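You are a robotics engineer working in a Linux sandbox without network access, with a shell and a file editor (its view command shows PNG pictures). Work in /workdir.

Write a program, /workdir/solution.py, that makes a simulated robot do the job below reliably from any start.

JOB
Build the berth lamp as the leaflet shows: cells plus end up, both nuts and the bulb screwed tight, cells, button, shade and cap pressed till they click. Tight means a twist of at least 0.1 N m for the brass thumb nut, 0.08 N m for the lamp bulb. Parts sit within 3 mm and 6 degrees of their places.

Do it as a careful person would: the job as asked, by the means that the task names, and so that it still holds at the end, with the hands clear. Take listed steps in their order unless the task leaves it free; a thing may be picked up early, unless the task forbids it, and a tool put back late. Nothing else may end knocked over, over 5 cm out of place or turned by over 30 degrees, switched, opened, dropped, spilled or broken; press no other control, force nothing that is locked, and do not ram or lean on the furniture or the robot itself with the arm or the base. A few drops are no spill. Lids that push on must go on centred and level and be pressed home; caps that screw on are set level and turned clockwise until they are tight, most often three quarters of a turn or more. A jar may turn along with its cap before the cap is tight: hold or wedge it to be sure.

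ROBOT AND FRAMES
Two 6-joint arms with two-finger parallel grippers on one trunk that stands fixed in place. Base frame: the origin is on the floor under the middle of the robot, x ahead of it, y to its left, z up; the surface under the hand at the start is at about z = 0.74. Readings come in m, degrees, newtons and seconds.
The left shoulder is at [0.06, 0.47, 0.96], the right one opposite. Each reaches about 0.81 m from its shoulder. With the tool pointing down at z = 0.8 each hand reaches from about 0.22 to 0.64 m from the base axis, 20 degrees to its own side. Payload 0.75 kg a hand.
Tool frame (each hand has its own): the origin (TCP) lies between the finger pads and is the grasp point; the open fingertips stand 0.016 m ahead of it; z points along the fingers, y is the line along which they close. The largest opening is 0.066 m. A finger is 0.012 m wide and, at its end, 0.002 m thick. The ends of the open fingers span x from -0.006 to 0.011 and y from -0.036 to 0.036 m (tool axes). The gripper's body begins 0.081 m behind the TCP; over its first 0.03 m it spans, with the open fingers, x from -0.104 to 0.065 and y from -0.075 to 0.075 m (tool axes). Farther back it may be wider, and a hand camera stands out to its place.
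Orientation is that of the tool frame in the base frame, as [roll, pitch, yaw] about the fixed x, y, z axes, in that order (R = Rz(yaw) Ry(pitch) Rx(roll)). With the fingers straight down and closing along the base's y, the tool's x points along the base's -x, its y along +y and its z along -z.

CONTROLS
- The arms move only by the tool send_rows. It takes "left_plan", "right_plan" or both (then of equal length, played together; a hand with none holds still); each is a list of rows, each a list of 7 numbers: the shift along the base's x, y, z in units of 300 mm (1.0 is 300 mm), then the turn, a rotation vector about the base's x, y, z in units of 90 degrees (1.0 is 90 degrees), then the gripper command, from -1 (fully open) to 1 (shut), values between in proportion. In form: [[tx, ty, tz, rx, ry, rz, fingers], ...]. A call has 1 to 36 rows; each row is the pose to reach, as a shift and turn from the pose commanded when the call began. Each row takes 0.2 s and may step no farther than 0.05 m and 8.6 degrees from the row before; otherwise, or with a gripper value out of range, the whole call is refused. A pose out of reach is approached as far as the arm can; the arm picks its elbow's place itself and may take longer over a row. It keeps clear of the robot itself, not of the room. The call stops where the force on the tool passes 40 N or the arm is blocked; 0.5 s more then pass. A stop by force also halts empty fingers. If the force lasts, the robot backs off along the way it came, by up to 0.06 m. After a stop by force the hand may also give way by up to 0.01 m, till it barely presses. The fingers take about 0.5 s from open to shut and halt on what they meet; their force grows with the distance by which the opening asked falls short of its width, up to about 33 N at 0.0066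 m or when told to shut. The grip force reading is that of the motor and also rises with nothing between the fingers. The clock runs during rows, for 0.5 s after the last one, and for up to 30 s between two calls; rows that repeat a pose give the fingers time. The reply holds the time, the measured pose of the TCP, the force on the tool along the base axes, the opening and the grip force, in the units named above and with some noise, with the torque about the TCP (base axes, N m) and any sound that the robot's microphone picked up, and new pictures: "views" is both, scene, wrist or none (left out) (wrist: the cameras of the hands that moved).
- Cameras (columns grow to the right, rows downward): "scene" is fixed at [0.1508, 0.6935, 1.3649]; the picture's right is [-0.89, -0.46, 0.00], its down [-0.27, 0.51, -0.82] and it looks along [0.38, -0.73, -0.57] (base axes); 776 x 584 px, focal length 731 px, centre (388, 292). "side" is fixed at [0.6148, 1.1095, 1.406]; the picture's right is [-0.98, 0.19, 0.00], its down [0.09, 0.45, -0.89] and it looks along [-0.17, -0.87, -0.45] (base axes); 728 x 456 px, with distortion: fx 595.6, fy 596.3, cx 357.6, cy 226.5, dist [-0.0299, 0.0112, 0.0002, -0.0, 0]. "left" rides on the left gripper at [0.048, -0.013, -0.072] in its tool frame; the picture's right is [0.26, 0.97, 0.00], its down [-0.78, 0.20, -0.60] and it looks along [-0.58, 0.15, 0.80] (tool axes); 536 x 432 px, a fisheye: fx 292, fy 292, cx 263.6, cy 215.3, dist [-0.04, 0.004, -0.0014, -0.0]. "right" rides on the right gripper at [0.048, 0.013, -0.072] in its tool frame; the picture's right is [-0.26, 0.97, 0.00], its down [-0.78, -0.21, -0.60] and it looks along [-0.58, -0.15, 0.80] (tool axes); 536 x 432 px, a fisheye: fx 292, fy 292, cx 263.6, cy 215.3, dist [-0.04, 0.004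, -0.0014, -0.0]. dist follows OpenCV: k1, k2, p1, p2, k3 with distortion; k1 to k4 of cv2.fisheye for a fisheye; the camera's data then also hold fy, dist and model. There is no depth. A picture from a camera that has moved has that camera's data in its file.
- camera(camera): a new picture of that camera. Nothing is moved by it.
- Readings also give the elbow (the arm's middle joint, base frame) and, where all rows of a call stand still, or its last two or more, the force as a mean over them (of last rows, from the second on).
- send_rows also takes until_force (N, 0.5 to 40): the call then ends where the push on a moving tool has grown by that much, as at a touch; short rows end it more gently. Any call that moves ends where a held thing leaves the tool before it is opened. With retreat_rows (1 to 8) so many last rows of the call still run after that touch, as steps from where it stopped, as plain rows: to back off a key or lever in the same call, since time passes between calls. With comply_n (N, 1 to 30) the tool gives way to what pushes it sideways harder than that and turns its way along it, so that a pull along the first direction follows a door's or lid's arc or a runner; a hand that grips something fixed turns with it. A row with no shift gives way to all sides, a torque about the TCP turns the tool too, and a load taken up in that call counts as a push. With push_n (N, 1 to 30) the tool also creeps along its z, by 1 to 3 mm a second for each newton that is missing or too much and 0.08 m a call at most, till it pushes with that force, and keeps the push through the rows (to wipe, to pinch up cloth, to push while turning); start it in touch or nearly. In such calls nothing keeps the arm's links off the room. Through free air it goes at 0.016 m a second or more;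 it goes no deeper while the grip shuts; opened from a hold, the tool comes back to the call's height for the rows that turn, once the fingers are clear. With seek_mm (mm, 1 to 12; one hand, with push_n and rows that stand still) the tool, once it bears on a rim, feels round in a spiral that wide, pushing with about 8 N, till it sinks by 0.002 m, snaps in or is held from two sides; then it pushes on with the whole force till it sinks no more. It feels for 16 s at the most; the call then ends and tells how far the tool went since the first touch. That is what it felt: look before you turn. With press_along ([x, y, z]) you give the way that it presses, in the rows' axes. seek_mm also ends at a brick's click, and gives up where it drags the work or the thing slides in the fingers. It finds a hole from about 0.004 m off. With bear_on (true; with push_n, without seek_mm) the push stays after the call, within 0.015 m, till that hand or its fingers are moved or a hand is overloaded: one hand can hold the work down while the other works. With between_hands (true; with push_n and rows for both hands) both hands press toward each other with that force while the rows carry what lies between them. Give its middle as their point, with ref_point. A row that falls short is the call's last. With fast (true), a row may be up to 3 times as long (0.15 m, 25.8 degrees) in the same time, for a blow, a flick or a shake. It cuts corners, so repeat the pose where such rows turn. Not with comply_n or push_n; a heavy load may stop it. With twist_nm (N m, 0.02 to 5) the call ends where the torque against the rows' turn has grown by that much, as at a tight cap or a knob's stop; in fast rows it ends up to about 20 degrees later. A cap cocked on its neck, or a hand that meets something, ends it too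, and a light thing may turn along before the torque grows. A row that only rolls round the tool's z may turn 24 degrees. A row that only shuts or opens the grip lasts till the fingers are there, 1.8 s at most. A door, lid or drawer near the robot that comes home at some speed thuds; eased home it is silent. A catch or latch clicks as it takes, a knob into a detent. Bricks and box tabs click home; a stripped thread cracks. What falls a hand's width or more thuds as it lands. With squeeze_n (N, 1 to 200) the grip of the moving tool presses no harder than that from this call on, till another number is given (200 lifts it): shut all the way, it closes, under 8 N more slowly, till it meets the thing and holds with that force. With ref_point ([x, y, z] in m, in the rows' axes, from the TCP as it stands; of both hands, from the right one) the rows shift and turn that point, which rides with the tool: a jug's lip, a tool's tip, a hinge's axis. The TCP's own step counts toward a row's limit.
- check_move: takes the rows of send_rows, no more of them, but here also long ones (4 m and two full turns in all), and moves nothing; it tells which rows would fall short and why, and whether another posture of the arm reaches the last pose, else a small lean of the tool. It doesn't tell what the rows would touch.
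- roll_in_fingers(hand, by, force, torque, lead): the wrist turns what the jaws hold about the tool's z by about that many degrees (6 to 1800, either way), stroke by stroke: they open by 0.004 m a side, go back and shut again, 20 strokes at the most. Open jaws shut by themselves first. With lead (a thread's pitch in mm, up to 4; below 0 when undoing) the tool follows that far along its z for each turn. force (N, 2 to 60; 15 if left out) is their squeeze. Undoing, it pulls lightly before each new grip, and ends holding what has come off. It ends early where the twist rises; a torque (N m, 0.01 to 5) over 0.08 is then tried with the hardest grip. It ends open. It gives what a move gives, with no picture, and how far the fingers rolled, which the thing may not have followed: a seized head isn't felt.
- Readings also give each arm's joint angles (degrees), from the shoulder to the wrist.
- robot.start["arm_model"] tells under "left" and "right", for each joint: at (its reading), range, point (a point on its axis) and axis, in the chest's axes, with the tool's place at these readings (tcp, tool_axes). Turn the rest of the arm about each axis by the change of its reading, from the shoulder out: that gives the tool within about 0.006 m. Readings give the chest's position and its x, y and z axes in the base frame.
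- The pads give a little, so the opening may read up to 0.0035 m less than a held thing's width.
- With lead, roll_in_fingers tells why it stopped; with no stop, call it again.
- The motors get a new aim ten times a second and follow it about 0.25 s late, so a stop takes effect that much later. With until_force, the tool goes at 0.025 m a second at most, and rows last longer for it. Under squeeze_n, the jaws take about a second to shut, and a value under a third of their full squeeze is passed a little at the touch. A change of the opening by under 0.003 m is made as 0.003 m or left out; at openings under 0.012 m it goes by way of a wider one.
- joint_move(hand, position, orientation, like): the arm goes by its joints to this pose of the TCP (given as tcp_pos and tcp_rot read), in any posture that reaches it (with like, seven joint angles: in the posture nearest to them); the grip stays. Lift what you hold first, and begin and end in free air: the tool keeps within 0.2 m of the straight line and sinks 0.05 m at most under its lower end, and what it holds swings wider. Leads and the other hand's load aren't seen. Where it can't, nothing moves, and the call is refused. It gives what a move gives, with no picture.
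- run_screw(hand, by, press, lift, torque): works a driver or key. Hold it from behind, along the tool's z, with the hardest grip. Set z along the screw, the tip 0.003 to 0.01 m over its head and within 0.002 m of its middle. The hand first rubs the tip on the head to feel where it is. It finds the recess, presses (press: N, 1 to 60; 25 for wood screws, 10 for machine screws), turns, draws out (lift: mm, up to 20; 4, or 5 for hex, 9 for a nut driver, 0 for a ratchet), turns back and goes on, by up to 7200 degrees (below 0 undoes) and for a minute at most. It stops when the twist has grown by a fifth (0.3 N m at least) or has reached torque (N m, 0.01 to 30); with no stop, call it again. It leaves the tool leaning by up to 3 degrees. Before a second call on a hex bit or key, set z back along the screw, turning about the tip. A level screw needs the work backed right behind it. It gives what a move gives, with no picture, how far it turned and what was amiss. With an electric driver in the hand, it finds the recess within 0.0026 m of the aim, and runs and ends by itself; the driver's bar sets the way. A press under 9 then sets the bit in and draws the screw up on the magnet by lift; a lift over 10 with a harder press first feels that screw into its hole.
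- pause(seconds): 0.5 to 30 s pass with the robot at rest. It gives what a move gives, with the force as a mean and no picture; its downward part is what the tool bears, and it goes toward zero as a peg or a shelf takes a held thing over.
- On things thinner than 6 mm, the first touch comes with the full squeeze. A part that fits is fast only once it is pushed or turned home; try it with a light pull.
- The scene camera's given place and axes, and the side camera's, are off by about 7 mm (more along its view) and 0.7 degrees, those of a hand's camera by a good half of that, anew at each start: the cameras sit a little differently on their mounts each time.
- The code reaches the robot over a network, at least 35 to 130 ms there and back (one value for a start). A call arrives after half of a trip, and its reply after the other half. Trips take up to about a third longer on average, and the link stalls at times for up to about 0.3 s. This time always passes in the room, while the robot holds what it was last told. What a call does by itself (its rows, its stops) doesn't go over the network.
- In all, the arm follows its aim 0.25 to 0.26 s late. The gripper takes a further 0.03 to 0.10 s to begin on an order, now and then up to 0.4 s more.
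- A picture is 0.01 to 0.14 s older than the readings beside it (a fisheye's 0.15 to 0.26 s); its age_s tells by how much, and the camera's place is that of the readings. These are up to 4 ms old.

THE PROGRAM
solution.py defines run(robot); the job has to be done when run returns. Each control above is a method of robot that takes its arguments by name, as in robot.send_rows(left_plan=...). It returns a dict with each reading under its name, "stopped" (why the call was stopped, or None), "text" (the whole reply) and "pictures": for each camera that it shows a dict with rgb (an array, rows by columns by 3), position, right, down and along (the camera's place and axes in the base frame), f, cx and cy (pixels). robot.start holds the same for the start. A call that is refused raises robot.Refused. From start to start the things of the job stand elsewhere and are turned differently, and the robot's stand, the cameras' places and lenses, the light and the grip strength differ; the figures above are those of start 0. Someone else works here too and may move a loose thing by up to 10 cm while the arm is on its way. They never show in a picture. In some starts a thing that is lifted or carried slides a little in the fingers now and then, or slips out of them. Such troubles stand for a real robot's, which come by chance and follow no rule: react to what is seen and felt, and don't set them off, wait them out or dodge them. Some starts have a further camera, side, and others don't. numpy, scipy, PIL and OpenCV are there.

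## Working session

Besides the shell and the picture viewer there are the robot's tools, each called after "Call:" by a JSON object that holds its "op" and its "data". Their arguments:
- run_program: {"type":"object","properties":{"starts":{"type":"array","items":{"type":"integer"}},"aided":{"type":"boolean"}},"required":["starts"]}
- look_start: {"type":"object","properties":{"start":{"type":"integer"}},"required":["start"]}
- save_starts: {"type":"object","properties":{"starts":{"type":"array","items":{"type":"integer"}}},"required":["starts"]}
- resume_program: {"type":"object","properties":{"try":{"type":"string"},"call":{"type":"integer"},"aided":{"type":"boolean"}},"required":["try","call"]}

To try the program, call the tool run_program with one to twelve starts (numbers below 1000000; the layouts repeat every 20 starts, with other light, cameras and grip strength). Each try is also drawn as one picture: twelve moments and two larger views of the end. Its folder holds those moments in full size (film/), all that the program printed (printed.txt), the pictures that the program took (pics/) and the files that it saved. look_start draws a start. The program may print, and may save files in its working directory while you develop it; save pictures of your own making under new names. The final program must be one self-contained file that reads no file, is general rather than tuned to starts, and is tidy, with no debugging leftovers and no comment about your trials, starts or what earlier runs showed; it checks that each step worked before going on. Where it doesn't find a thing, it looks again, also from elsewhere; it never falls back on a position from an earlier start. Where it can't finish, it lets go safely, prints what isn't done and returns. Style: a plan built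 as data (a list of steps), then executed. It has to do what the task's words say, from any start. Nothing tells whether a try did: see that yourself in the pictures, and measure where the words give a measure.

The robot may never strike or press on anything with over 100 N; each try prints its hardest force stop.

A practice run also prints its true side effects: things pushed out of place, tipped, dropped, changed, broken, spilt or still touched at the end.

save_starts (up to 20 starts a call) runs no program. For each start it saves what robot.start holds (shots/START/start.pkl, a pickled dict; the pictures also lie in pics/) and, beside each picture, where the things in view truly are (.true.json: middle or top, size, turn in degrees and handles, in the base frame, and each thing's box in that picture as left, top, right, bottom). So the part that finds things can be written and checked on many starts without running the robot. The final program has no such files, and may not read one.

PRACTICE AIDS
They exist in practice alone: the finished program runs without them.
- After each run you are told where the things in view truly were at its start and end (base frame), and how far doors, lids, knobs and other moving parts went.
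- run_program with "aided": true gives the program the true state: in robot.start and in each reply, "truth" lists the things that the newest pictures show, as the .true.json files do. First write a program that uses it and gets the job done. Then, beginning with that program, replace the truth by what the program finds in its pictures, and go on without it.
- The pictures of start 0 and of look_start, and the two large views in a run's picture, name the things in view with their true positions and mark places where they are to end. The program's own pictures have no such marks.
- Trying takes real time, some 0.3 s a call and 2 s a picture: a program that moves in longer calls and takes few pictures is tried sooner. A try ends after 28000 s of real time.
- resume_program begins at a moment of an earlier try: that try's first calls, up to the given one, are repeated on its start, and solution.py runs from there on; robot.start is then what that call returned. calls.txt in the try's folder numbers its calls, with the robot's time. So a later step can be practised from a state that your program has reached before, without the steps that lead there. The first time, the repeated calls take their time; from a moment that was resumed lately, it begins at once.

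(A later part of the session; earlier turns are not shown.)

```bash
cd /workdir && ls src tools exp && cat tools/build.sh && wc -l src/*.py && cat src/a_geom.py
```

```text
exp:
e2.py
e3.py
e4.py
e5.py
e6.py
e7.py

src:
a_geom.py
b_models.py
b_models0.py
c_view.py
c_view0.py
d_arm.py
e_bench.py
f_plan.py
k0.py
palette.py
z_dev.py

tools:
an1.py
an10.py
an11.py
an12.py
an13.py
an14.py
an2.py
an3.py
an4.py
an5.py
an6.py
an7.py
an8.py
an9.py
build.sh
bundle.py
closeups.py
crop.py
det.py
det0.py
det1.py
dev.py
fake.py
fits.py
kin0.py
lib.py
mont.py
nut2.py
ortho.py
pal.py
pal1.py
pal2.py
pal3.py
pal4.py
score.sh
shape.py
t1.py
#!/bin/bash
# build.sh            -> final program ; build.sh dev [exp.py] -> with the dev harness
cd /workdir
F="src/a_geom.py src/b_models.py src/palette.py src/c_view.py src/d_arm.py src/e_bench.py $(ls src/[f-y]_*.py 2>/dev/null)"
if [ "$1" = dev ]; then cat $F src/z_dev.py $2 > solution.py; else cat $F > solution.py; fi
python -c "import ast;ast.parse(open('solution.py').read())"
  327 src/a_geom.py
  102 src/b_models.py
   21 src/b_models0.py
  273 src/c_view.py
   40 src/c_view0.py
  281 src/d_arm.py
  285 src/e_bench.py
  177 src/f_plan.py
   77 src/k0.py
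   20 src/palette.py
  109 src/z_dev.py
 1712 total
"""Builds the berth lamp with two arms, guided by pictures and by touch.

Every part has a solid model. Fitting the models' edges to the pictures tells where the
parts are, and also where the hands truly are, which the motors report only roughly.
"""
import copy
import itertools

import cv2
import numpy as np
from scipy.linalg import block_diag
from scipy.spatial import ConvexHull
from scipy.spatial.transform import Rotation

MM = 0.001
DEG = np.pi / 180
EX, EY, EZ = np.eye(3)


# ---------------------------------------------------------------- poses

def unit(v):
    v = np.asarray(v, float)
    return v / (np.linalg.norm(v, axis=-1, keepdims=True) + 1e-12)


def norm(v):
    return float(np.linalg.norm(v))


def turn(vector):
    return cv2.Rodrigues(np.asarray(vector, float))[0]


def turn_vector(matrix):
    sine = (matrix - matrix.T)[[2, 0, 1], [1, 2, 0]] / 2
    cosine = (np.trace(matrix) - 1) / 2
    if cosine < -0.9:
        return Rotation.from_matrix(matrix).as_rotvec()
    return sine * (np.arctan2(norm(sine), cosine) / (norm(sine) + 1e-30))


def turn_onto(a, b):
    """The least turn that takes direction a to direction b."""
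    a, b = unit(a), unit(b)
    axis = np.cross(a, b)
    if norm(axis) < 1e-9 and a @ b < 0:
        axis = 1e-9 * unit(np.cross(a, EX if abs(a[0]) < 0.9 else EY))
    return turn(axis / max(norm(axis), 1e-15) * np.arctan2(norm(axis), a @ b))


def angle_between(a, b):
    return float(np.arccos(np.clip(unit(a) @ unit(b), -1, 1)))


def wrap(angle):
    return (angle + np.pi) % (2 * np.pi) - np.pi


def heading(angle):
    return np.array([np.cos(angle), np.sin(angle), 0.0])


def azimuth(v):
    return float(np.arctan2(v[1], v[0]))


def about(axis, angles):
    """Turns about a coordinate axis (0, 1 or 2) by each of these angles."""
    i, j = (axis + 1) % 3, (axis + 2) % 3
    R = np.zeros(np.shape(angles) + (3, 3))
    R[..., axis, axis] = 1
    R[..., i, i] = R[..., j, j] = np.cos(angles)
    R[..., j, i] = np.sin(angles)
    R[..., i, j] = -np.sin(angles)
    return R


def pose(position=(0, 0, 0), rotation=np.eye(3)):
    T = np.zeros(np.broadcast_shapes(np.shape(position)[:-1], rotation.shape[:-2]) + (4, 4))
    T[..., :3, :3], T[..., :3, 3], T[..., 3, 3] = rotation, position, 1
    return T


def inverse(T):
    return np.linalg.inv(T)


def apply(T, points):
    return np.asarray(points, float) @ T[:3, :3].T + T[:3, 3]


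def shifted(T, by):
    return pose(T[..., :3, 3] + by, T[..., :3, :3])


def nudged(T, step):
    """T after a shift and a turn about its own origin, both in the parent's axes."""
    T = np.array(T)
    T[..., :3, :3] = turn(step[3:]) @ T[..., :3, :3]
    T[..., :3, 3] += step[:3]
    return T


def difference(A, B):
    """The step that nudges B into A."""
    return np.r_[A[:3, 3] - B[:3, 3], turn_vector(A[:3, :3] @ B[:3, :3].T)]


def spread(shift, angle, axes=np.eye(3)):
    """A pose's covariance from its scatter in mm and degrees (one number, or one for each of the axes)."""
    root = block_diag(axes * shift * MM, axes * angle * DEG)
    return root @ root.T


# ---------------------------------------------------------------- solids

GREY, MAT, WOOD, BLUE, GREEN, WHITE, CREAM, BRASS, DARK, STEEL, HOLE, ANY = range(12)


def slab_span(origin, direction, low, high):
    d = np.where(np.abs(direction) < 1e-12, 1e-12, direction)
    a, b = (low - origin) / d, (high - origin) / d
    return np.minimum(a, b), np.maximum(a, b)


class Solid:
    def moved(self, by):
        twin = copy.copy(self)
        twin.at, twin.centre, twin.bores = self.at + by, self.centre + by, [bore.moved(by) for bore in self.bores]
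        return twin


class Lathe(Solid):
    """A convex solid of revolution about z; profile: (radius, z) in mm, from below."""

    def __init__(self, profile, colour, at=(0, 0), bores=()):
        self.profile = np.array(profile, float) * MM
        self.at = np.array([at[0], at[1], 0.0]) * MM
        self.colour, self.bores = colour, bores
        radii, heights = self.profile.T
        self.slopes = np.diff(radii) / np.diff(heights)
        self.centre = self.at + EZ * (heights[0] + heights[-1]) / 2
        self.reach = float(np.hypot(radii, heights - self.centre[2]).max())

    def span(self, origin, rays):
        """Where rays enter and leave the solid, and the normal where they enter."""
        o = origin - self.at
        near, far = np.full(len(rays), np.inf), np.full(len(rays), -np.inf)
        normal = np.zeros((len(rays), 3))
        flat, across = (rays[:, :2] ** 2).sum(1), rays[:, :2] @ o[:2]
        for (r0, z0), (_, z1), k in zip(self.profile, self.profile[1:], self.slopes):
            s0, s1 = slab_span(o[2], rays[:, 2], z0, z1)
            r, rate = r0 + k * (o[2] - z0), k * rays[:, 2]
            a, b, c = flat - rate ** 2, across - r * rate, o[:2] @ o[:2] - r * r
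            a = np.where(np.abs(a) < 1e-12, 1e-12, a)
            root = b * b - a * c
            t0, t1 = (-b - np.sqrt(np.abs(root))) / a, (-b + np.sqrt(np.abs(root))) / a
            t0 = np.where((a < 0) & (rate < 0), -np.inf, t0)
            t1 = np.where((a < 0) & (rate > 0), np.inf, t1)
            enter, leave = np.maximum(t0, s0), np.minimum(t1, s1)
            hit = (enter < leave) & (root > 0)
            first = hit & (enter < near)
            near[first], far[hit] = enter[first], np.maximum(far, leave)[hit]
            side = unit(np.c_[unit(o[:2] + rays[first, :2] * enter[first, None]), np.full(first.sum(), -k)])
            normal[first] = np.where((t0 > s0)[first, None], side, -np.sign(rays[first, 2:]) * EZ)
        return near, far, normal

    def distance(self, points):
        """How far points lie outside the solid, at the least."""
        r, z = np.hypot(*(points - self.at)[:, :2].T), points[:, 2] - self.at[2]
        sides = [(r - r0 - k * (z - z0)) / np.hypot(1, k) for (r0, z0), k in zip(self.profile, self.slopes)]
        return np.max([self.profile[0, 1] - z, z - self.profile[-1, 1], *sides], 0)

    def skin(self, spacing):
        radii, heights = self.profile.T
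        levels = np.linspace(heights[0], heights[-1], int(np.ptp(heights) / spacing) + 2)
        return np.vstack([self.circle(np.interp(z, heights, radii), z, spacing)[0] for z in levels])

    def circle(self, r, z, spacing):
        count = int(np.clip(2 * np.pi * r / spacing, 12, 90))
        angles = (np.arange(count) + 0.5) * 2 * np.pi / count
        out = np.c_[np.cos(angles), np.sin(angles), np.zeros(count)]
        return self.at + r * out + z * EZ, np.cross(EZ, out), out

    def edges(self, eye, spacing):
        """Points and tangents of the outline and of the sharp edges, as seen from eye."""
        found = []
        last = len(self.profile) - 1
        for i in range(last + 1):
            points, tangents, out = self.circle(*self.profile[i], spacing)
            below = -EZ if i == 0 else out - self.slopes[i - 1] * EZ
            above = EZ if i == last else out - self.slopes[i] * EZ
            found.append((points, tangents, np.any([((eye - points) * n).sum(1) > 0 for n in (below, above)], 0)))
        o = eye - self.at
        for (r0, z0), (r1, z1), k in zip(self.profile, self.profile[1:], self.slopes):
            cosine = (r0 + k * (o[2] - z0)) / (np.hypot(o[0], o[1]) + 1e-9)
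            for sign in (-1, 1):
                out = heading(azimuth(o) + sign * np.arccos(np.clip(cosine, -1, 1)))
                found.append(line_points(self.at + r0 * out + z0 * EZ, self.at + r1 * out + z1 * EZ,
                                         spacing, abs(cosine) < 1))
        return found


def line_points(a, b, spacing, keep):
    count = int(np.clip(round(norm(b - a) / spacing), 1, 70))
    points = a + (b - a) * ((np.arange(count) + 0.5) / count)[:, None]
    return points, np.tile(unit(b - a), (count, 1)), np.full(count, keep)


class Hull(Solid):
    """A convex solid with flat faces; corners in mm."""

    def __init__(self, corners, colour, bores=()):
        self.corners = np.array(corners, float) * MM
        self.colour, self.bores, self.at = colour, bores, np.zeros(3)
        hull = ConvexHull(self.corners)
        self.planes = np.unique(hull.equations.round(7), axis=0)
        self.centre = (self.corners.min(0) + self.corners.max(0)) / 2
        self.reach = float(np.linalg.norm(self.corners - self.centre, axis=1).max())
        self.triangles, lines = self.corners[hull.simplices], {}
        for i, (face, others) in enumerate(zip(hull.simplices, hull.neighbors)):
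            for k, j in enumerate(others):
                normals = hull.equations[[i, j], :3]
                if normals[0] @ normals[1] < 0.9995:
                    lines[tuple(sorted(np.delete(face, k)))] = normals
        self.lines = sorted(lines.items())

    def span(self, origin, rays):
        rate = rays @ self.planes[:, :3].T
        rate[np.abs(rate) < 1e-12] = 1e-12
        t = -(self.planes[:, :3] @ (origin - self.at) + self.planes[:, 3]) / rate
        entries = np.where(rate < 0, t, -np.inf)
        near, far = entries.max(1), np.where(rate > 0, t, np.inf).min(1)
        return np.where(near < far, near, np.inf), far, self.planes[entries.argmax(1), :3]

    def distance(self, points):
        return ((points - self.at) @ self.planes[:, :3].T + self.planes[:, 3]).max(1)

    def skin(self, spacing):
        random, found = np.random.default_rng(0), [self.corners]
        found += [line_points(*self.corners[list(ends)], spacing, True)[0] for ends, _ in self.lines]
        for a, b, c in self.triangles:
            found.append(random.dirichlet([2, 2, 2], int(norm(np.cross(b - a, c - a)) / 2 / spacing ** 2)) @ [a, b, c])
        return np.vstack(found) + self.at

    def edges(self, eye, spacing):
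        corners = self.corners + self.at
        return [line_points(corners[i], corners[j], spacing, (normals @ (eye - corners[i]) > 0).any())
                for (i, j), normals in self.lines]


def rod(radius, low, high, colour, at=(0, 0), bores=()):
    return Lathe([(radius, low), (radius, high)], colour, at, bores)


def prism(outline, low, high, colour, bores=()):
    return Hull([(x, y, z) for x, y in outline for z in (low, high)], colour, bores)


def block(length, width, low, high, colour, at=(0, 0), bores=()):
    outline = [(at[0] + a * length / 2, at[1] + b * width / 2) for a in (-1, 1) for b in (-1, 1)]
    return prism(outline, low, high, colour, bores)


def solid_edges(solids, eye, spacing):
    """Points, tangents, a may-be-seen flag and the solid's id along all edges of these solids."""
    found = []
    for solid in solids:
        edges = solid.edges(eye, spacing)
        for bore in solid.bores:
            edges += [(*bore.circle(*end, spacing)[:2], True) for end in bore.profile[[0, -1]]]
        found += [(p, t, np.broadcast_to(keep, len(p)), np.full(len(p), id(solid))) for p, t, keep in edges]
    return [np.concatenate(column) for column in zip(*found)]


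def cast(bodies, eye, rays):
    """What rays from eye meet first: range, colour, upward part of the normal, body's index, solid's id."""
    depth, colour, upward = np.full(len(rays), np.inf), np.full(len(rays), ANY), np.zeros(len(rays))
    owner, which = np.full(len(rays), -1), np.zeros(len(rays), np.int64)
    for number, body in enumerate(bodies):
        origin, local = apply(inverse(body.pose), eye), rays @ body.pose[:3, :3]
        for solid in body.solids:
            towards = solid.centre - origin
            along = local @ towards
            index = np.flatnonzero((towards @ towards - along ** 2 < solid.reach ** 2) & (along > -solid.reach))
            if not len(index):
                continue
            near, far, normal = solid.span(origin, local[index])
            shade, up = np.full(len(index), solid.colour), normal @ body.pose[2, :3]
            for bore in solid.bores:
                enter, leave, _ = bore.span(origin, local[index])
                inside = np.isfinite(near) & (enter <= near + 1e-6) & (leave > near)
                near = np.where(inside, np.where(leave < far - 1e-6, leave, np.inf), near)
                shade[inside], up[inside] = bore.colour, 0
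            first = (near > 0) & (near < depth[index])
            index = index[first]
            depth[index], colour[index], upward[index] = near[first], shade[first], up[first]
            owner[index], which[index] = number, id(solid)
    return depth, colour, upward, owner, which


class Body:
    """Solids at a pose."""

    def __init__(self, solids, at):
        self.solids, self.pose = solids, at

    @property
    def place(self):
        return self.pose[:3, 3]

    def distance(self, points, limit):
        """How far points lie from the body, as far as that is under limit."""
        local, least = apply(inverse(self.pose), points), np.full(len(points), limit)
        for solid in self.solids:
            near = np.flatnonzero(((local - solid.centre) ** 2).sum(1) < (solid.reach + limit) ** 2)
            if len(near):
                distance = solid.distance(local[near])
                for bore in solid.bores:
                    distance = np.maximum(distance, bore.profile[0, 0] - np.hypot(*(local[near] - bore.at)[:, :2].T))
                least[near] = np.minimum(least[near], distance)
        return least


def skin(solids, spacing):
    return np.vstack([solid.skin(spacing) for solid in solids])
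```

```bash
cd /workdir && cat src/b_models.py && cat src/d_arm.py
```

```text
# ---------------------------------------------------------------- models (mm)

TABLE_Z, BOARD_Z = 0.740, 0.752
TABLE = [block(640, 1100, -30, -12, MAT, (-180, 0)), *[block(110, 290, -30, -12, MAT, (195, y)) for y in (-405, 405)]]
RACK_HOLES = [(-80, 124), (-80, 160), (-80, 196)]
RING = (-80, -125)
BOARD_SIZE = np.array([0.25, 0.6])
BOARD_MODEL = [block(250, 600, -12, -0.4, WOOD), block(238.8, 589, -1, 0, GREY),
         block(26, 100, 0, 14, WOOD, RACK_HOLES[1], [rod(7.6, 3, 14, WOOD, hole) for hole in RACK_HOLES]),
         rod(15, 0, 13.5, WOOD, RING, [rod(7.5, 1, 13.5, WOOD, RING)])]

WELLS = [(26, 0), (0, 0), (-26, 0)]
POSTS = [(0, 40), (0, -40)]
PIN = (-77, 0)
FOOT_MODEL = [Lathe([(59, 0), (61.8, 2.5), (61.8, 16.8), (60.8, 18)], BLUE),
        rod(60.8, 18, 23.2, BLUE, bores=[rod(56.7, 18.05, 23.2, BLUE)]), rod(56.71, 17, 18.06, BLUE),
        block(36.5, 35, 0, 15.8, BLUE, (-73.25, 0)), rod(2.1, 15.8, 28, DARK, PIN),
        block(72, 20, 18, 26.2, DARK, bores=[rod(7.15, 18.2, 26.2, DARK, well) for well in WELLS]),
        *[rod(4.66, 18, 58.8, BRASS, post) for post in POSTS], *[rod(2.5, 58.8, 72, BRASS, post) for post in POSTS]]

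PLATE_MODEL = [prism([(a * x, b * y) for x, y in ((12, 48), (38, 12)) for a in (-1, 1) for b in (-1, 1)], 0, 2.8, GREEN,
               [rod(3.1, 0, 2.8, HOLE, post) for post in POSTS]),
         rod(10.45, 2.8, 16.9, WHITE, bores=[rod(7.1, 4, 16.9, HOLE)])]
CELL_MODEL = [rod(6.95, 0, 0.5, STEEL), rod(6.95, 0.5, 37.6, GREEN), rod(6.95, 37.6, 48.4, WHITE), rod(2.7, 48.4, 50.2, STEEL)]
NUT_MODEL = [rod(7.4, 0, 3.6, BRASS, bores=[rod(2.6, 0, 3.6, HOLE)]),
             Lathe([(7.6, 3.6), (8.8, 5), (8.8, 24)], BRASS, bores=[rod(2.6, 3.6, 24, HOLE)])]
BULB_MODEL = [rod(6.45, 0, 15, STEEL), Lathe([(6.7, 15), (12.5, 21.3), (12.5, 44.5), (8.6, 52.8)], CREAM)]
BUTTON_MODEL = [rod(9.6, 0, 16, DARK)]
SHADE_MODEL = [Lathe([(56, 0), (56, 81.5), (50.3, 95.6), (36.6, 105.7), (21, 110)], WHITE),
         rod(21, 110, 126, WHITE, bores=[rod(17.8, 111, 126, HOLE)])]
CAP_MODEL = [Lathe([(24.9, 0), (24.9, 15.2), (15, 19), (1, 21)], BLUE)]


def finger(sign):
    """A finger with its inner edge at y = 0: the wedge, and the knuckle that hides things from the camera."""
    wedge = [(-1.3, 0.08, 16.3), (8.8, 0.08, 16.3), (-1.3, 1.43, 16.3), (8.8, 1.43, 16.3),
             (15.4, 3.44, -18.7), (15.4, 18.3, -18.7), (-26.2, 6.9, -54.7), (-26.2, 16, -54.7)]
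    side = [(15, -17), (22, -21), (29, -27), (33, -37), (31, -47), (27, -81), (-24, -81), (-24, -55)]
    knuckle = [(x, y, z) for x, z in side for y in (0.096 * (16 - max(z, -55)), 27)]
    return [Hull([(x, sign * y, z) for x, y, z in corners], colour)
            for corners, colour in ((wedge, DARK), (knuckle, ANY))]


FINGERS = {sign: finger(sign) for sign in (1, -1)}


def fingers(gap):
    return [solid.moved(sign * gap / 2 * EY) for sign in FINGERS for solid in FINGERS[sign]]


PALM = [block(50, 150, -110, -81, ANY), block(70, 76, -215, -110, ANY),
        Hull([(x, y, z) for x, z in ((25, -95), (40, -72), (58, -72), (65, -85), (50, -110)) for y in (-26, 26)], ANY),
        Hull([(x, y, z) for x, z in ((-25, -110), (-62, -79), (-104, -95), (-96, -125), (-55, -135))
              for y in (-22, 22)], ANY)]

PLATFORM = [block(400, 1400, 0, 835, ANY)]
SURROUNDINGS = [Hull([(x, y, z) for x, z in ((160, -12), (335, 255), (400, -12)) for y in (-310, 310)], ANY),
                Hull([(x, y, z) for x, y0, z in ((5, 420, -12), (70, 385, -12), (230, 385, -12), (60, 440, 135),
                                                 (200, 440, 135)) for y in (y0, 600)], ANY),
                block(160, 200, -12, 70, ANY, (100, -510))]


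class Kind:
    """A sort of part: its model, the material that gives it away, and how strongly that does so as a rule.

    A round part looks the same when turned about its axis; one that tumbles may lie on its side or its top.
    It is gripped across its width, at one of the heights and with the fingertips one of the depths beyond (mm).
    """

    def __init__(self, name, solids, colour, vivid, width=0, heights=(), depths=(), is_round=True, tumbles=False):
        self.name, self.solids, self.colour, self.vivid = name, solids, colour, vivid
        self.width, self.heights, self.depths = width * MM, np.array(heights) * MM, np.array(depths) * MM
        self.is_round, self.tumbles = is_round, tumbles
        self.skin = skin(solids, max(solid.reach for solid in solids) / 4)
        self.height = self.skin[:, 2].max()
        self.middle = EZ * (self.skin[:, 2].min() + self.height) / 2
        self.reach = np.linalg.norm(self.skin - self.middle, axis=1).max()

    def attitudes(self, count):
        """The ways in which it may rest, at count headings."""
        headings = about(2, np.arange(count) * 2 * np.pi / count)
        upright = [np.eye(3)] if self.is_round else list(headings)
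        return upright + ([about(1, np.pi), *(headings @ about(1, np.pi / 2))] if self.tumbles else [])

    def resting(self, attitude, x, y, floor):
        """Its pose with its middle above x, y and its lowest point on a floor."""
        offset = attitude @ self.middle
        return pose([x - offset[0], y - offset[1], floor - (self.skin @ attitude[2]).min()], attitude)


BOARD = Kind('parts board', BOARD_MODEL, GREY, 2.0, is_round=False)
FOOT = Kind('lamp foot', FOOT_MODEL, BLUE, 2.0, 20.8, is_round=False)
PLATE = Kind('contact plate', PLATE_MODEL, GREEN, 1.9, 20.9, [11], [5, 3], is_round=False)
CAP = Kind('shade cap', CAP_MODEL, BLUE, 2.2, 49.8, [9], [5, 3])
SHADE = Kind('lamp shade', SHADE_MODEL, WHITE, 0.8, 42, [120], [5])
BULB = Kind('lamp bulb', BULB_MODEL, CREAM, 1.8, 25, [36], [8, 5], tumbles=True)
CELL = Kind('cell', CELL_MODEL, GREEN, 1.5, 13.9, [42, 34, 25], [7, 4.5, 3], tumbles=True)
BUTTON = Kind('button', BUTTON_MODEL, DARK, 1.5, 19.4, [10], [5, 3], tumbles=True)
NUT = Kind('thumb nut', NUT_MODEL, BRASS, 2.1, 17.6, [16, 12], [7, 4], tumbles=True)
STOCK = [FOOT, PLATE, CAP, SHADE, BULB, CELL, CELL, CELL, BUTTON, NUT, NUT]


# ---------------------------------------------------------------- arms

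class Failed(Exception):
    """A step did not work this time."""


UPPER_ARM, ELBOW_OFFSET = np.hypot(0.05955, 0.3), np.arctan2(0.05955, 0.3)
FOREARM, HAND_LENGTH = 0.3, 0.19974
STIFFNESS = np.array([139, 230, 375, 49, 120, 15])
LIFT = np.eye(6)[1]
FULL_GAP = 0.066


def gravity_load(q):
    """The torque of the arm's weight on each joint."""
    _, lift, elbow, roll, bend, _ = np.moveaxis(q, -1, 0)
    sine, cosine = np.sin(lift + elbow), np.cos(lift + elbow)
    at_elbow = 4.2 * sine + 0.9 * (np.cos(bend) * sine + np.sin(bend) * np.cos(roll) * cosine)
    return np.stack([0 * lift, 6.7 * np.sin(lift + ELBOW_OFFSET) + at_elbow, at_elbow,
                     -0.9 * np.sin(bend) * np.sin(roll) * sine,
                     0.9 * (np.sin(bend) * cosine + np.cos(bend) * np.cos(roll) * sine), 0 * lift], -1)


class Chain:
    """An arm's geometry as its motors read it."""

    def __init__(self, shoulder):
        self.shoulder = np.asarray(shoulder, float)
        self.signs = np.where([1, 0, 0, 1, 0, 1], -np.sign(shoulder[1]), 1)

    def forward(self, q):
        a = np.moveaxis(q * self.signs, -1, 0)
        base = about(2, a[0])
        upper, fore = base @ about(1, a[1] + ELBOW_OFFSET), base @ about(1, a[1] + a[2])
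        hand = fore @ about(2, a[3]) @ about(1, a[4]) @ about(2, a[5])
        return pose(self.shoulder + (UPPER_ARM * upper + FOREARM * fore + HAND_LENGTH * hand)[..., 2], hand)

    def backward(self, T):
        """The posture for a tool pose; out of reach, the arm is stretched."""
        x, y, z = np.moveaxis(T[..., :3, 3] - HAND_LENGTH * T[..., :3, 2] - self.shoulder, -1, 0)
        cosine = (x * x + y * y + z * z - UPPER_ARM ** 2 - FOREARM ** 2) / (2 * UPPER_ARM * FOREARM)
        elbow, swing = np.arccos(np.clip(cosine, -1, 1)), np.arctan2(y, x)
        lift = np.arctan2(np.hypot(x, y), z) - np.arctan2(FOREARM * np.sin(elbow), UPPER_ARM + FOREARM * np.cos(elbow))
        M = np.swapaxes(about(2, swing) @ about(1, lift + elbow), -1, -2) @ T[..., :3, :3]
        return self.signs * np.stack([swing, lift - ELBOW_OFFSET, elbow + ELBOW_OFFSET,
                                      np.arctan2(M[..., 1, 2], M[..., 0, 2]), np.arccos(np.clip(M[..., 2, 2], -1, 1)),
                                      np.arctan2(M[..., 2, 1], -M[..., 2, 0])], -1)

    def rates(self, q, point=(0, 0, 0)):
        """How a point of the tool shifts, and how the tool turns, as each joint turns."""
        poses = self.forward(q + 1e-6 * np.eye(7, 6, -1)) @ pose(point)
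        return np.array([difference(T, poses[0]) for T in poses[1:]]).T / 1e-6


def strain(q):
    """A cost of postures that grows toward the joints' limits and the arm's dead points."""
    low, high = np.array([[-100, -60, 30, -115, 16, -168], [130, 67.5, 150, 115, 120, 168]]) * DEG
    margin = np.minimum(q - low, high - q) / (np.array([20, 12, 25, 70, 30, 60]) * DEG)
    return np.where(margin.min(-1) < 0, np.inf, (np.maximum(1 - margin, 0) ** 2).sum(-1))


class Calibration:
    """A Kalman filter that learns from the hand camera's fitted poses where the tool truly is."""

    OFFSET, SAG, BASE, MOUNT, LOCAL = (slice(6 * k, 6 * k + 6) for k in range(5))
    ROUGHNESS = spread(0.5, 0.12)

    def __init__(self, chain, mount, mount_covariance):
        self.chain, self.first_mount = chain, mount
        self.state = np.zeros(30)
        self.covariance = block_diag(np.diag((np.array([0.7, 0.7, 0.7, 2.5, 2.5, 2.5]) * DEG) ** 2),
                                     np.diag((np.array([0, 0.06, 0.12, 0.6, 0.6, 0]) * DEG) ** 2),
                                     spread(9, [0.3, 0.3, 0.7]), mount_covariance, self.ROUGHNESS)
        self.last = None

    def base(self, state):
        middle = pose([0.45, 0, TABLE_Z])
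        return nudged(middle, state[self.BASE]) @ inverse(middle)

    def tool(self, q, state=None):
        state = self.state if state is None else state
        true = q + state[self.OFFSET] + state[self.SAG] * gravity_load(q)
        return nudged(self.base(state) @ self.chain.forward(true), state[self.LOCAL])

    def mount(self, state=None):
        return nudged(self.first_mount, (self.state if state is None else state)[self.MOUNT])

    def posture(self, T):
        true = self.chain.backward(inverse(self.base(self.state)) @ nudged(T, -self.state[self.LOCAL]))
        q = true - self.state[self.OFFSET]
        return q - self.state[self.SAG] * gravity_load(q)

    def forget(self, kept):
        fade = np.ones(len(self.state))
        fade[self.LOCAL] = kept
        self.state, self.covariance = self.state * fade, self.covariance * np.outer(fade, fade)
        self.covariance[self.LOCAL, self.LOCAL] += (1 - kept ** 2) * self.ROUGHNESS

    def expect(self, q):
        """The camera's pose in this posture, and its covariance."""
        if self.last is not None:
            self.forget(0.97 * np.exp(-norm(q - self.last)))
        poses = [self.tool(q, s) @ self.mount(s) for s in self.state + 1e-6 * np.eye(31, 30, -1)]
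        self.last, self.expected = q, poses[0]
        self.rates = np.array([difference(T, poses[0]) for T in poses[1:]]).T / 1e-6
        return poses[0], self.rates @ self.covariance @ self.rates.T

    def learn(self, camera, covariance):
        prior = self.rates @ self.covariance @ self.rates.T
        gain = self.covariance @ self.rates.T @ np.linalg.inv(prior)
        self.state = self.state + gain @ difference(camera, self.expected)
        self.covariance = self.covariance - gain @ (prior - covariance) @ gain.T


class Friction:
    """The joints sag, and stick till their aim leads them by some angle. This learns by how much."""

    SAG = np.array([0, 0.18, 0.06, 0.1, 0.1, 0]) * DEG
    SCATTER = np.array([0.07, 0.17, 0.2, 0.1, 0.18, 0.12]) * DEG

    def __init__(self):
        self.state = np.array([[0, lead] for lead in (0.2, 1.25, 0.55, 0.17, 0.3, 0.22)]) * DEG
        self.covariance = np.array([np.diag([0.2 * DEG, 0.3 * lead]) ** 2 for lead in self.state[:, 1]])

    def aim(self, q, directions=0):
        bias, lead = self.state.T
        return q - self.SAG * gravity_load(q) + bias + directions * lead

    def learn(self, aim, q, directions):
        """Takes where the joints stopped under this aim, coming from these directions."""
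        surprise = aim - self.aim(q, directions)
        for j in np.flatnonzero(directions):
            rate, P = np.array([1, directions[j]]), self.covariance[j]
            variance = rate @ P @ rate + self.SCATTER[j] ** 2
            gain = P @ rate / max(variance, surprise[j] ** 2 / 4)
            self.state[j] += gain * surprise[j]
            self.covariance[j] = P - np.outer(gain, rate @ P) + np.diag([0.3, 0.15]) ** 2 * self.SCATTER[j] ** 2


class Arm:
    """Moves one arm to true poses."""

    def __init__(self, robot, side):
        self.robot, self.side = robot, side
        self.chain = Chain(np.add(robot.start['arm_model'][side]['point'][1], robot.start['chest position']).round(3))
        self.friction = Friction()
        self.read(robot.start)
        mount = inverse(self.chain.forward(self.q)) @ View(robot.start['pictures'][side]).pose
        self.calibration = Calibration(self.chain, mount, spread(3.5, 0.35))
        self.aim, self.aim_known, self.grip = self.friction.aim(self.q), False, -1.0
        self.held = self.in_hand = self.grey = None

    def read(self, reply):
        self.reply = reply
        reading = lambda name: np.array(reply[f'{self.side}_{name}'], float)
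        q = np.delete(reading('joint angles'), 2) * DEG
        T = pose(reading('tcp_pos'), Rotation.from_euler('xyz', reading('tcp_rot'), degrees=True).as_matrix())
        weights = 1 / np.repeat([0.1 * MM, 0.05 * DEG], 3)
        rows = np.vstack([self.chain.rates(q) * weights[:, None], np.eye(6) / (0.04 * DEG)])
        self.q = q + np.linalg.lstsq(rows, np.r_[weights * difference(T, self.chain.forward(q)), np.zeros(6)], None)[0]
        self.gap = float(reading('finger_gap'))

    @property
    def tool(self):
        return self.calibration.tool(self.q)

    def posture(self, T):
        return self.calibration.posture(T)

    def call(self, control, **arguments):
        self.read(getattr(self.robot, control)(**arguments))
        if self.held:
            self.held.pose = self.tool @ self.in_hand
        return self.reply

    def lose_aim(self):
        """After a call that has moved the aim by itself."""
        self.aim, self.aim_known = self.q, False

    def regain_aim(self):
        """Gives the motors a known aim again; for free air only."""
        if not self.aim_known:
            self.aim, self.aim_known = self.friction.aim(self.q), True
            T = self.chain.forward(self.aim)
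            self.call('joint_move', hand=self.side, position=T[:3, 3].tolist(),
                      orientation=Rotation.from_matrix(T[:3, :3]).as_euler('xyz', degrees=True).tolist(),
                      like=np.insert(self.aim / DEG, 2, 0).tolist())

    def send(self, aims, **options):
        """Plays these joint aims, one a row, with more rows where a step is too long. Tells whether all were played."""
        poses, steps = [self.chain.forward(self.aim)], []
        for before, aim in zip([self.aim, *aims], aims):
            step = difference(self.chain.forward(aim), poses[-1])
            count = int(max(norm(step[:3]) / 0.046, norm(step[3:]) / (8 * DEG))) + 1
            steps += [before + (aim - before) * k / count for k in range(1, count + 1)]
            poses += [self.chain.forward(q) for q in steps[-count:]]
        for first in range(0, len(steps), 36):
            rows = [[*difference(T, poses[first]) / np.repeat([0.3, 90 * DEG], 3), self.grip]
                    for T in poses[first + 1:first + 37]]
            self.call('send_rows', **{self.side + '_plan': np.array(rows).tolist()}, views='none', **options)
            self.aim = steps[first + len(rows) - 1]
            if self.reply['stopped'] or 'out of reach' in self.reply['text']:
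                self.lose_aim()
                return False
        return True

    def aims(self, postures):
        """The aims that lead each moving joint through these postures, and the joints' last directions."""
        directions, turned, aims = np.zeros(6), self.q, []
        for q in postures:
            moving = np.abs(q - turned) > 0.02 * DEG
            directions, turned = np.where(moving, np.sign(q - turned), directions), np.where(moving, q, turned)
            aims.append(self.friction.aim(q, directions))
        return aims, directions

    def follow(self, postures, free=True):
        """Goes through these postures and lets the joints rest; in free air that teaches their friction."""
        before = self.q
        aims, directions = self.aims(postures)
        if not self.send(aims + aims[-1:] * 2 + [self.friction.aim(postures[-1])]):
            raise Failed(f'the {self.side} arm was stopped on its way')
        if free and self.aim_known:
            moved = (self.q - before) * directions > 0.05 * DEG
            self.friction.learn(aims[-1], self.q, directions * (moved | (np.abs(postures[-1] - before) > 0.5 * DEG)))

    def line(self, T, pace):
        """The postures along the straight way to T, pace metres apart."""
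        start = self.tool
        step = difference(T, start)
        count = int(max(norm(step[:3]) / pace, norm(step[3:]) / (6 * DEG))) + 1
        return list(self.posture(np.array([nudged(start, step * k / count) for k in range(1, count + 1)])))

    def go(self, T, pace=0.015, free=True):
        self.follow(self.line(T, pace), free)

    def exerting(self, force, point):
        """What the aim needs more for a point of the tool to exert this force."""
        return self.chain.rates(self.q, point)[:3].T @ force / STIFFNESS

    def lowered(self, point, z):
        """The posture in which the shoulder alone has brought a point of the tool to the height z."""
        q = self.q
        for _ in range(3):
            q = q + LIFT * (z - apply(self.calibration.tool(q), point)[2]) / self.chain.rates(q, point)[2, 1]
        return q

    def take_aim(self, T, point, slack, tilt, height, tries=12):
        """Hovers so that lowering the shoulder alone would bring a point of the tool to its place at pose T.

        Sticking joints move by jumps, so each try turns only those that are worth the risk.
        Tells whether that came within slack (mm) and tilt (degrees).
        """
        goal, scale = T @ pose(point), np.array([slack, slack, 0.2, tilt, tilt, tilt]) * np.repeat([MM, DEG], 3)
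        for attempt in range(tries + 1):
            landing = self.lowered(point, goal[2, 3])
            error = difference(goal, self.calibration.tool(landing) @ pose(point)) / scale
            if max(norm(error[:2]), norm(error[3:5]), abs(error[5])) < 1 or attempt == tries:
                return attempt < tries
            rates = self.chain.rates(landing, point) / scale[:, None]
            rates = rates - np.outer(rates[:, 1], rates[2] / rates[2, 1])
            risks = 0.5 * ((rates * Friction.SCATTER) ** 2).sum(0) + 0.05
            options = []
            for chosen in list(itertools.product((0, 1), (0,), *[(0, 1)] * 4))[1:]:
                used = rates * chosen
                step = np.linalg.solve(used.T @ used + np.eye(6) / (4 * DEG) ** 2, used.T @ error)
                options.append((norm(error - rates @ step) ** 2 + risks @ chosen, step))
            q = self.q + min(options, key=lambda option: option[0])[1]
            too_high = apply(self.calibration.tool(q), point)[2] - goal[2, 3] - height
            if abs(too_high) > 0.3 * height:
                q = q - LIFT * too_high / self.chain.rates(q, point)[2, 1]
            self.follow([q])

    def open(self, gap):
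        self.grip = 1 - 2 * min(gap, FULL_GAP) / FULL_GAP
        self.send([self.aim] * 2)

    def shut(self, squeeze=200):
        self.grip = 1.0
        self.send([self.aim], squeeze_n=squeeze)
```

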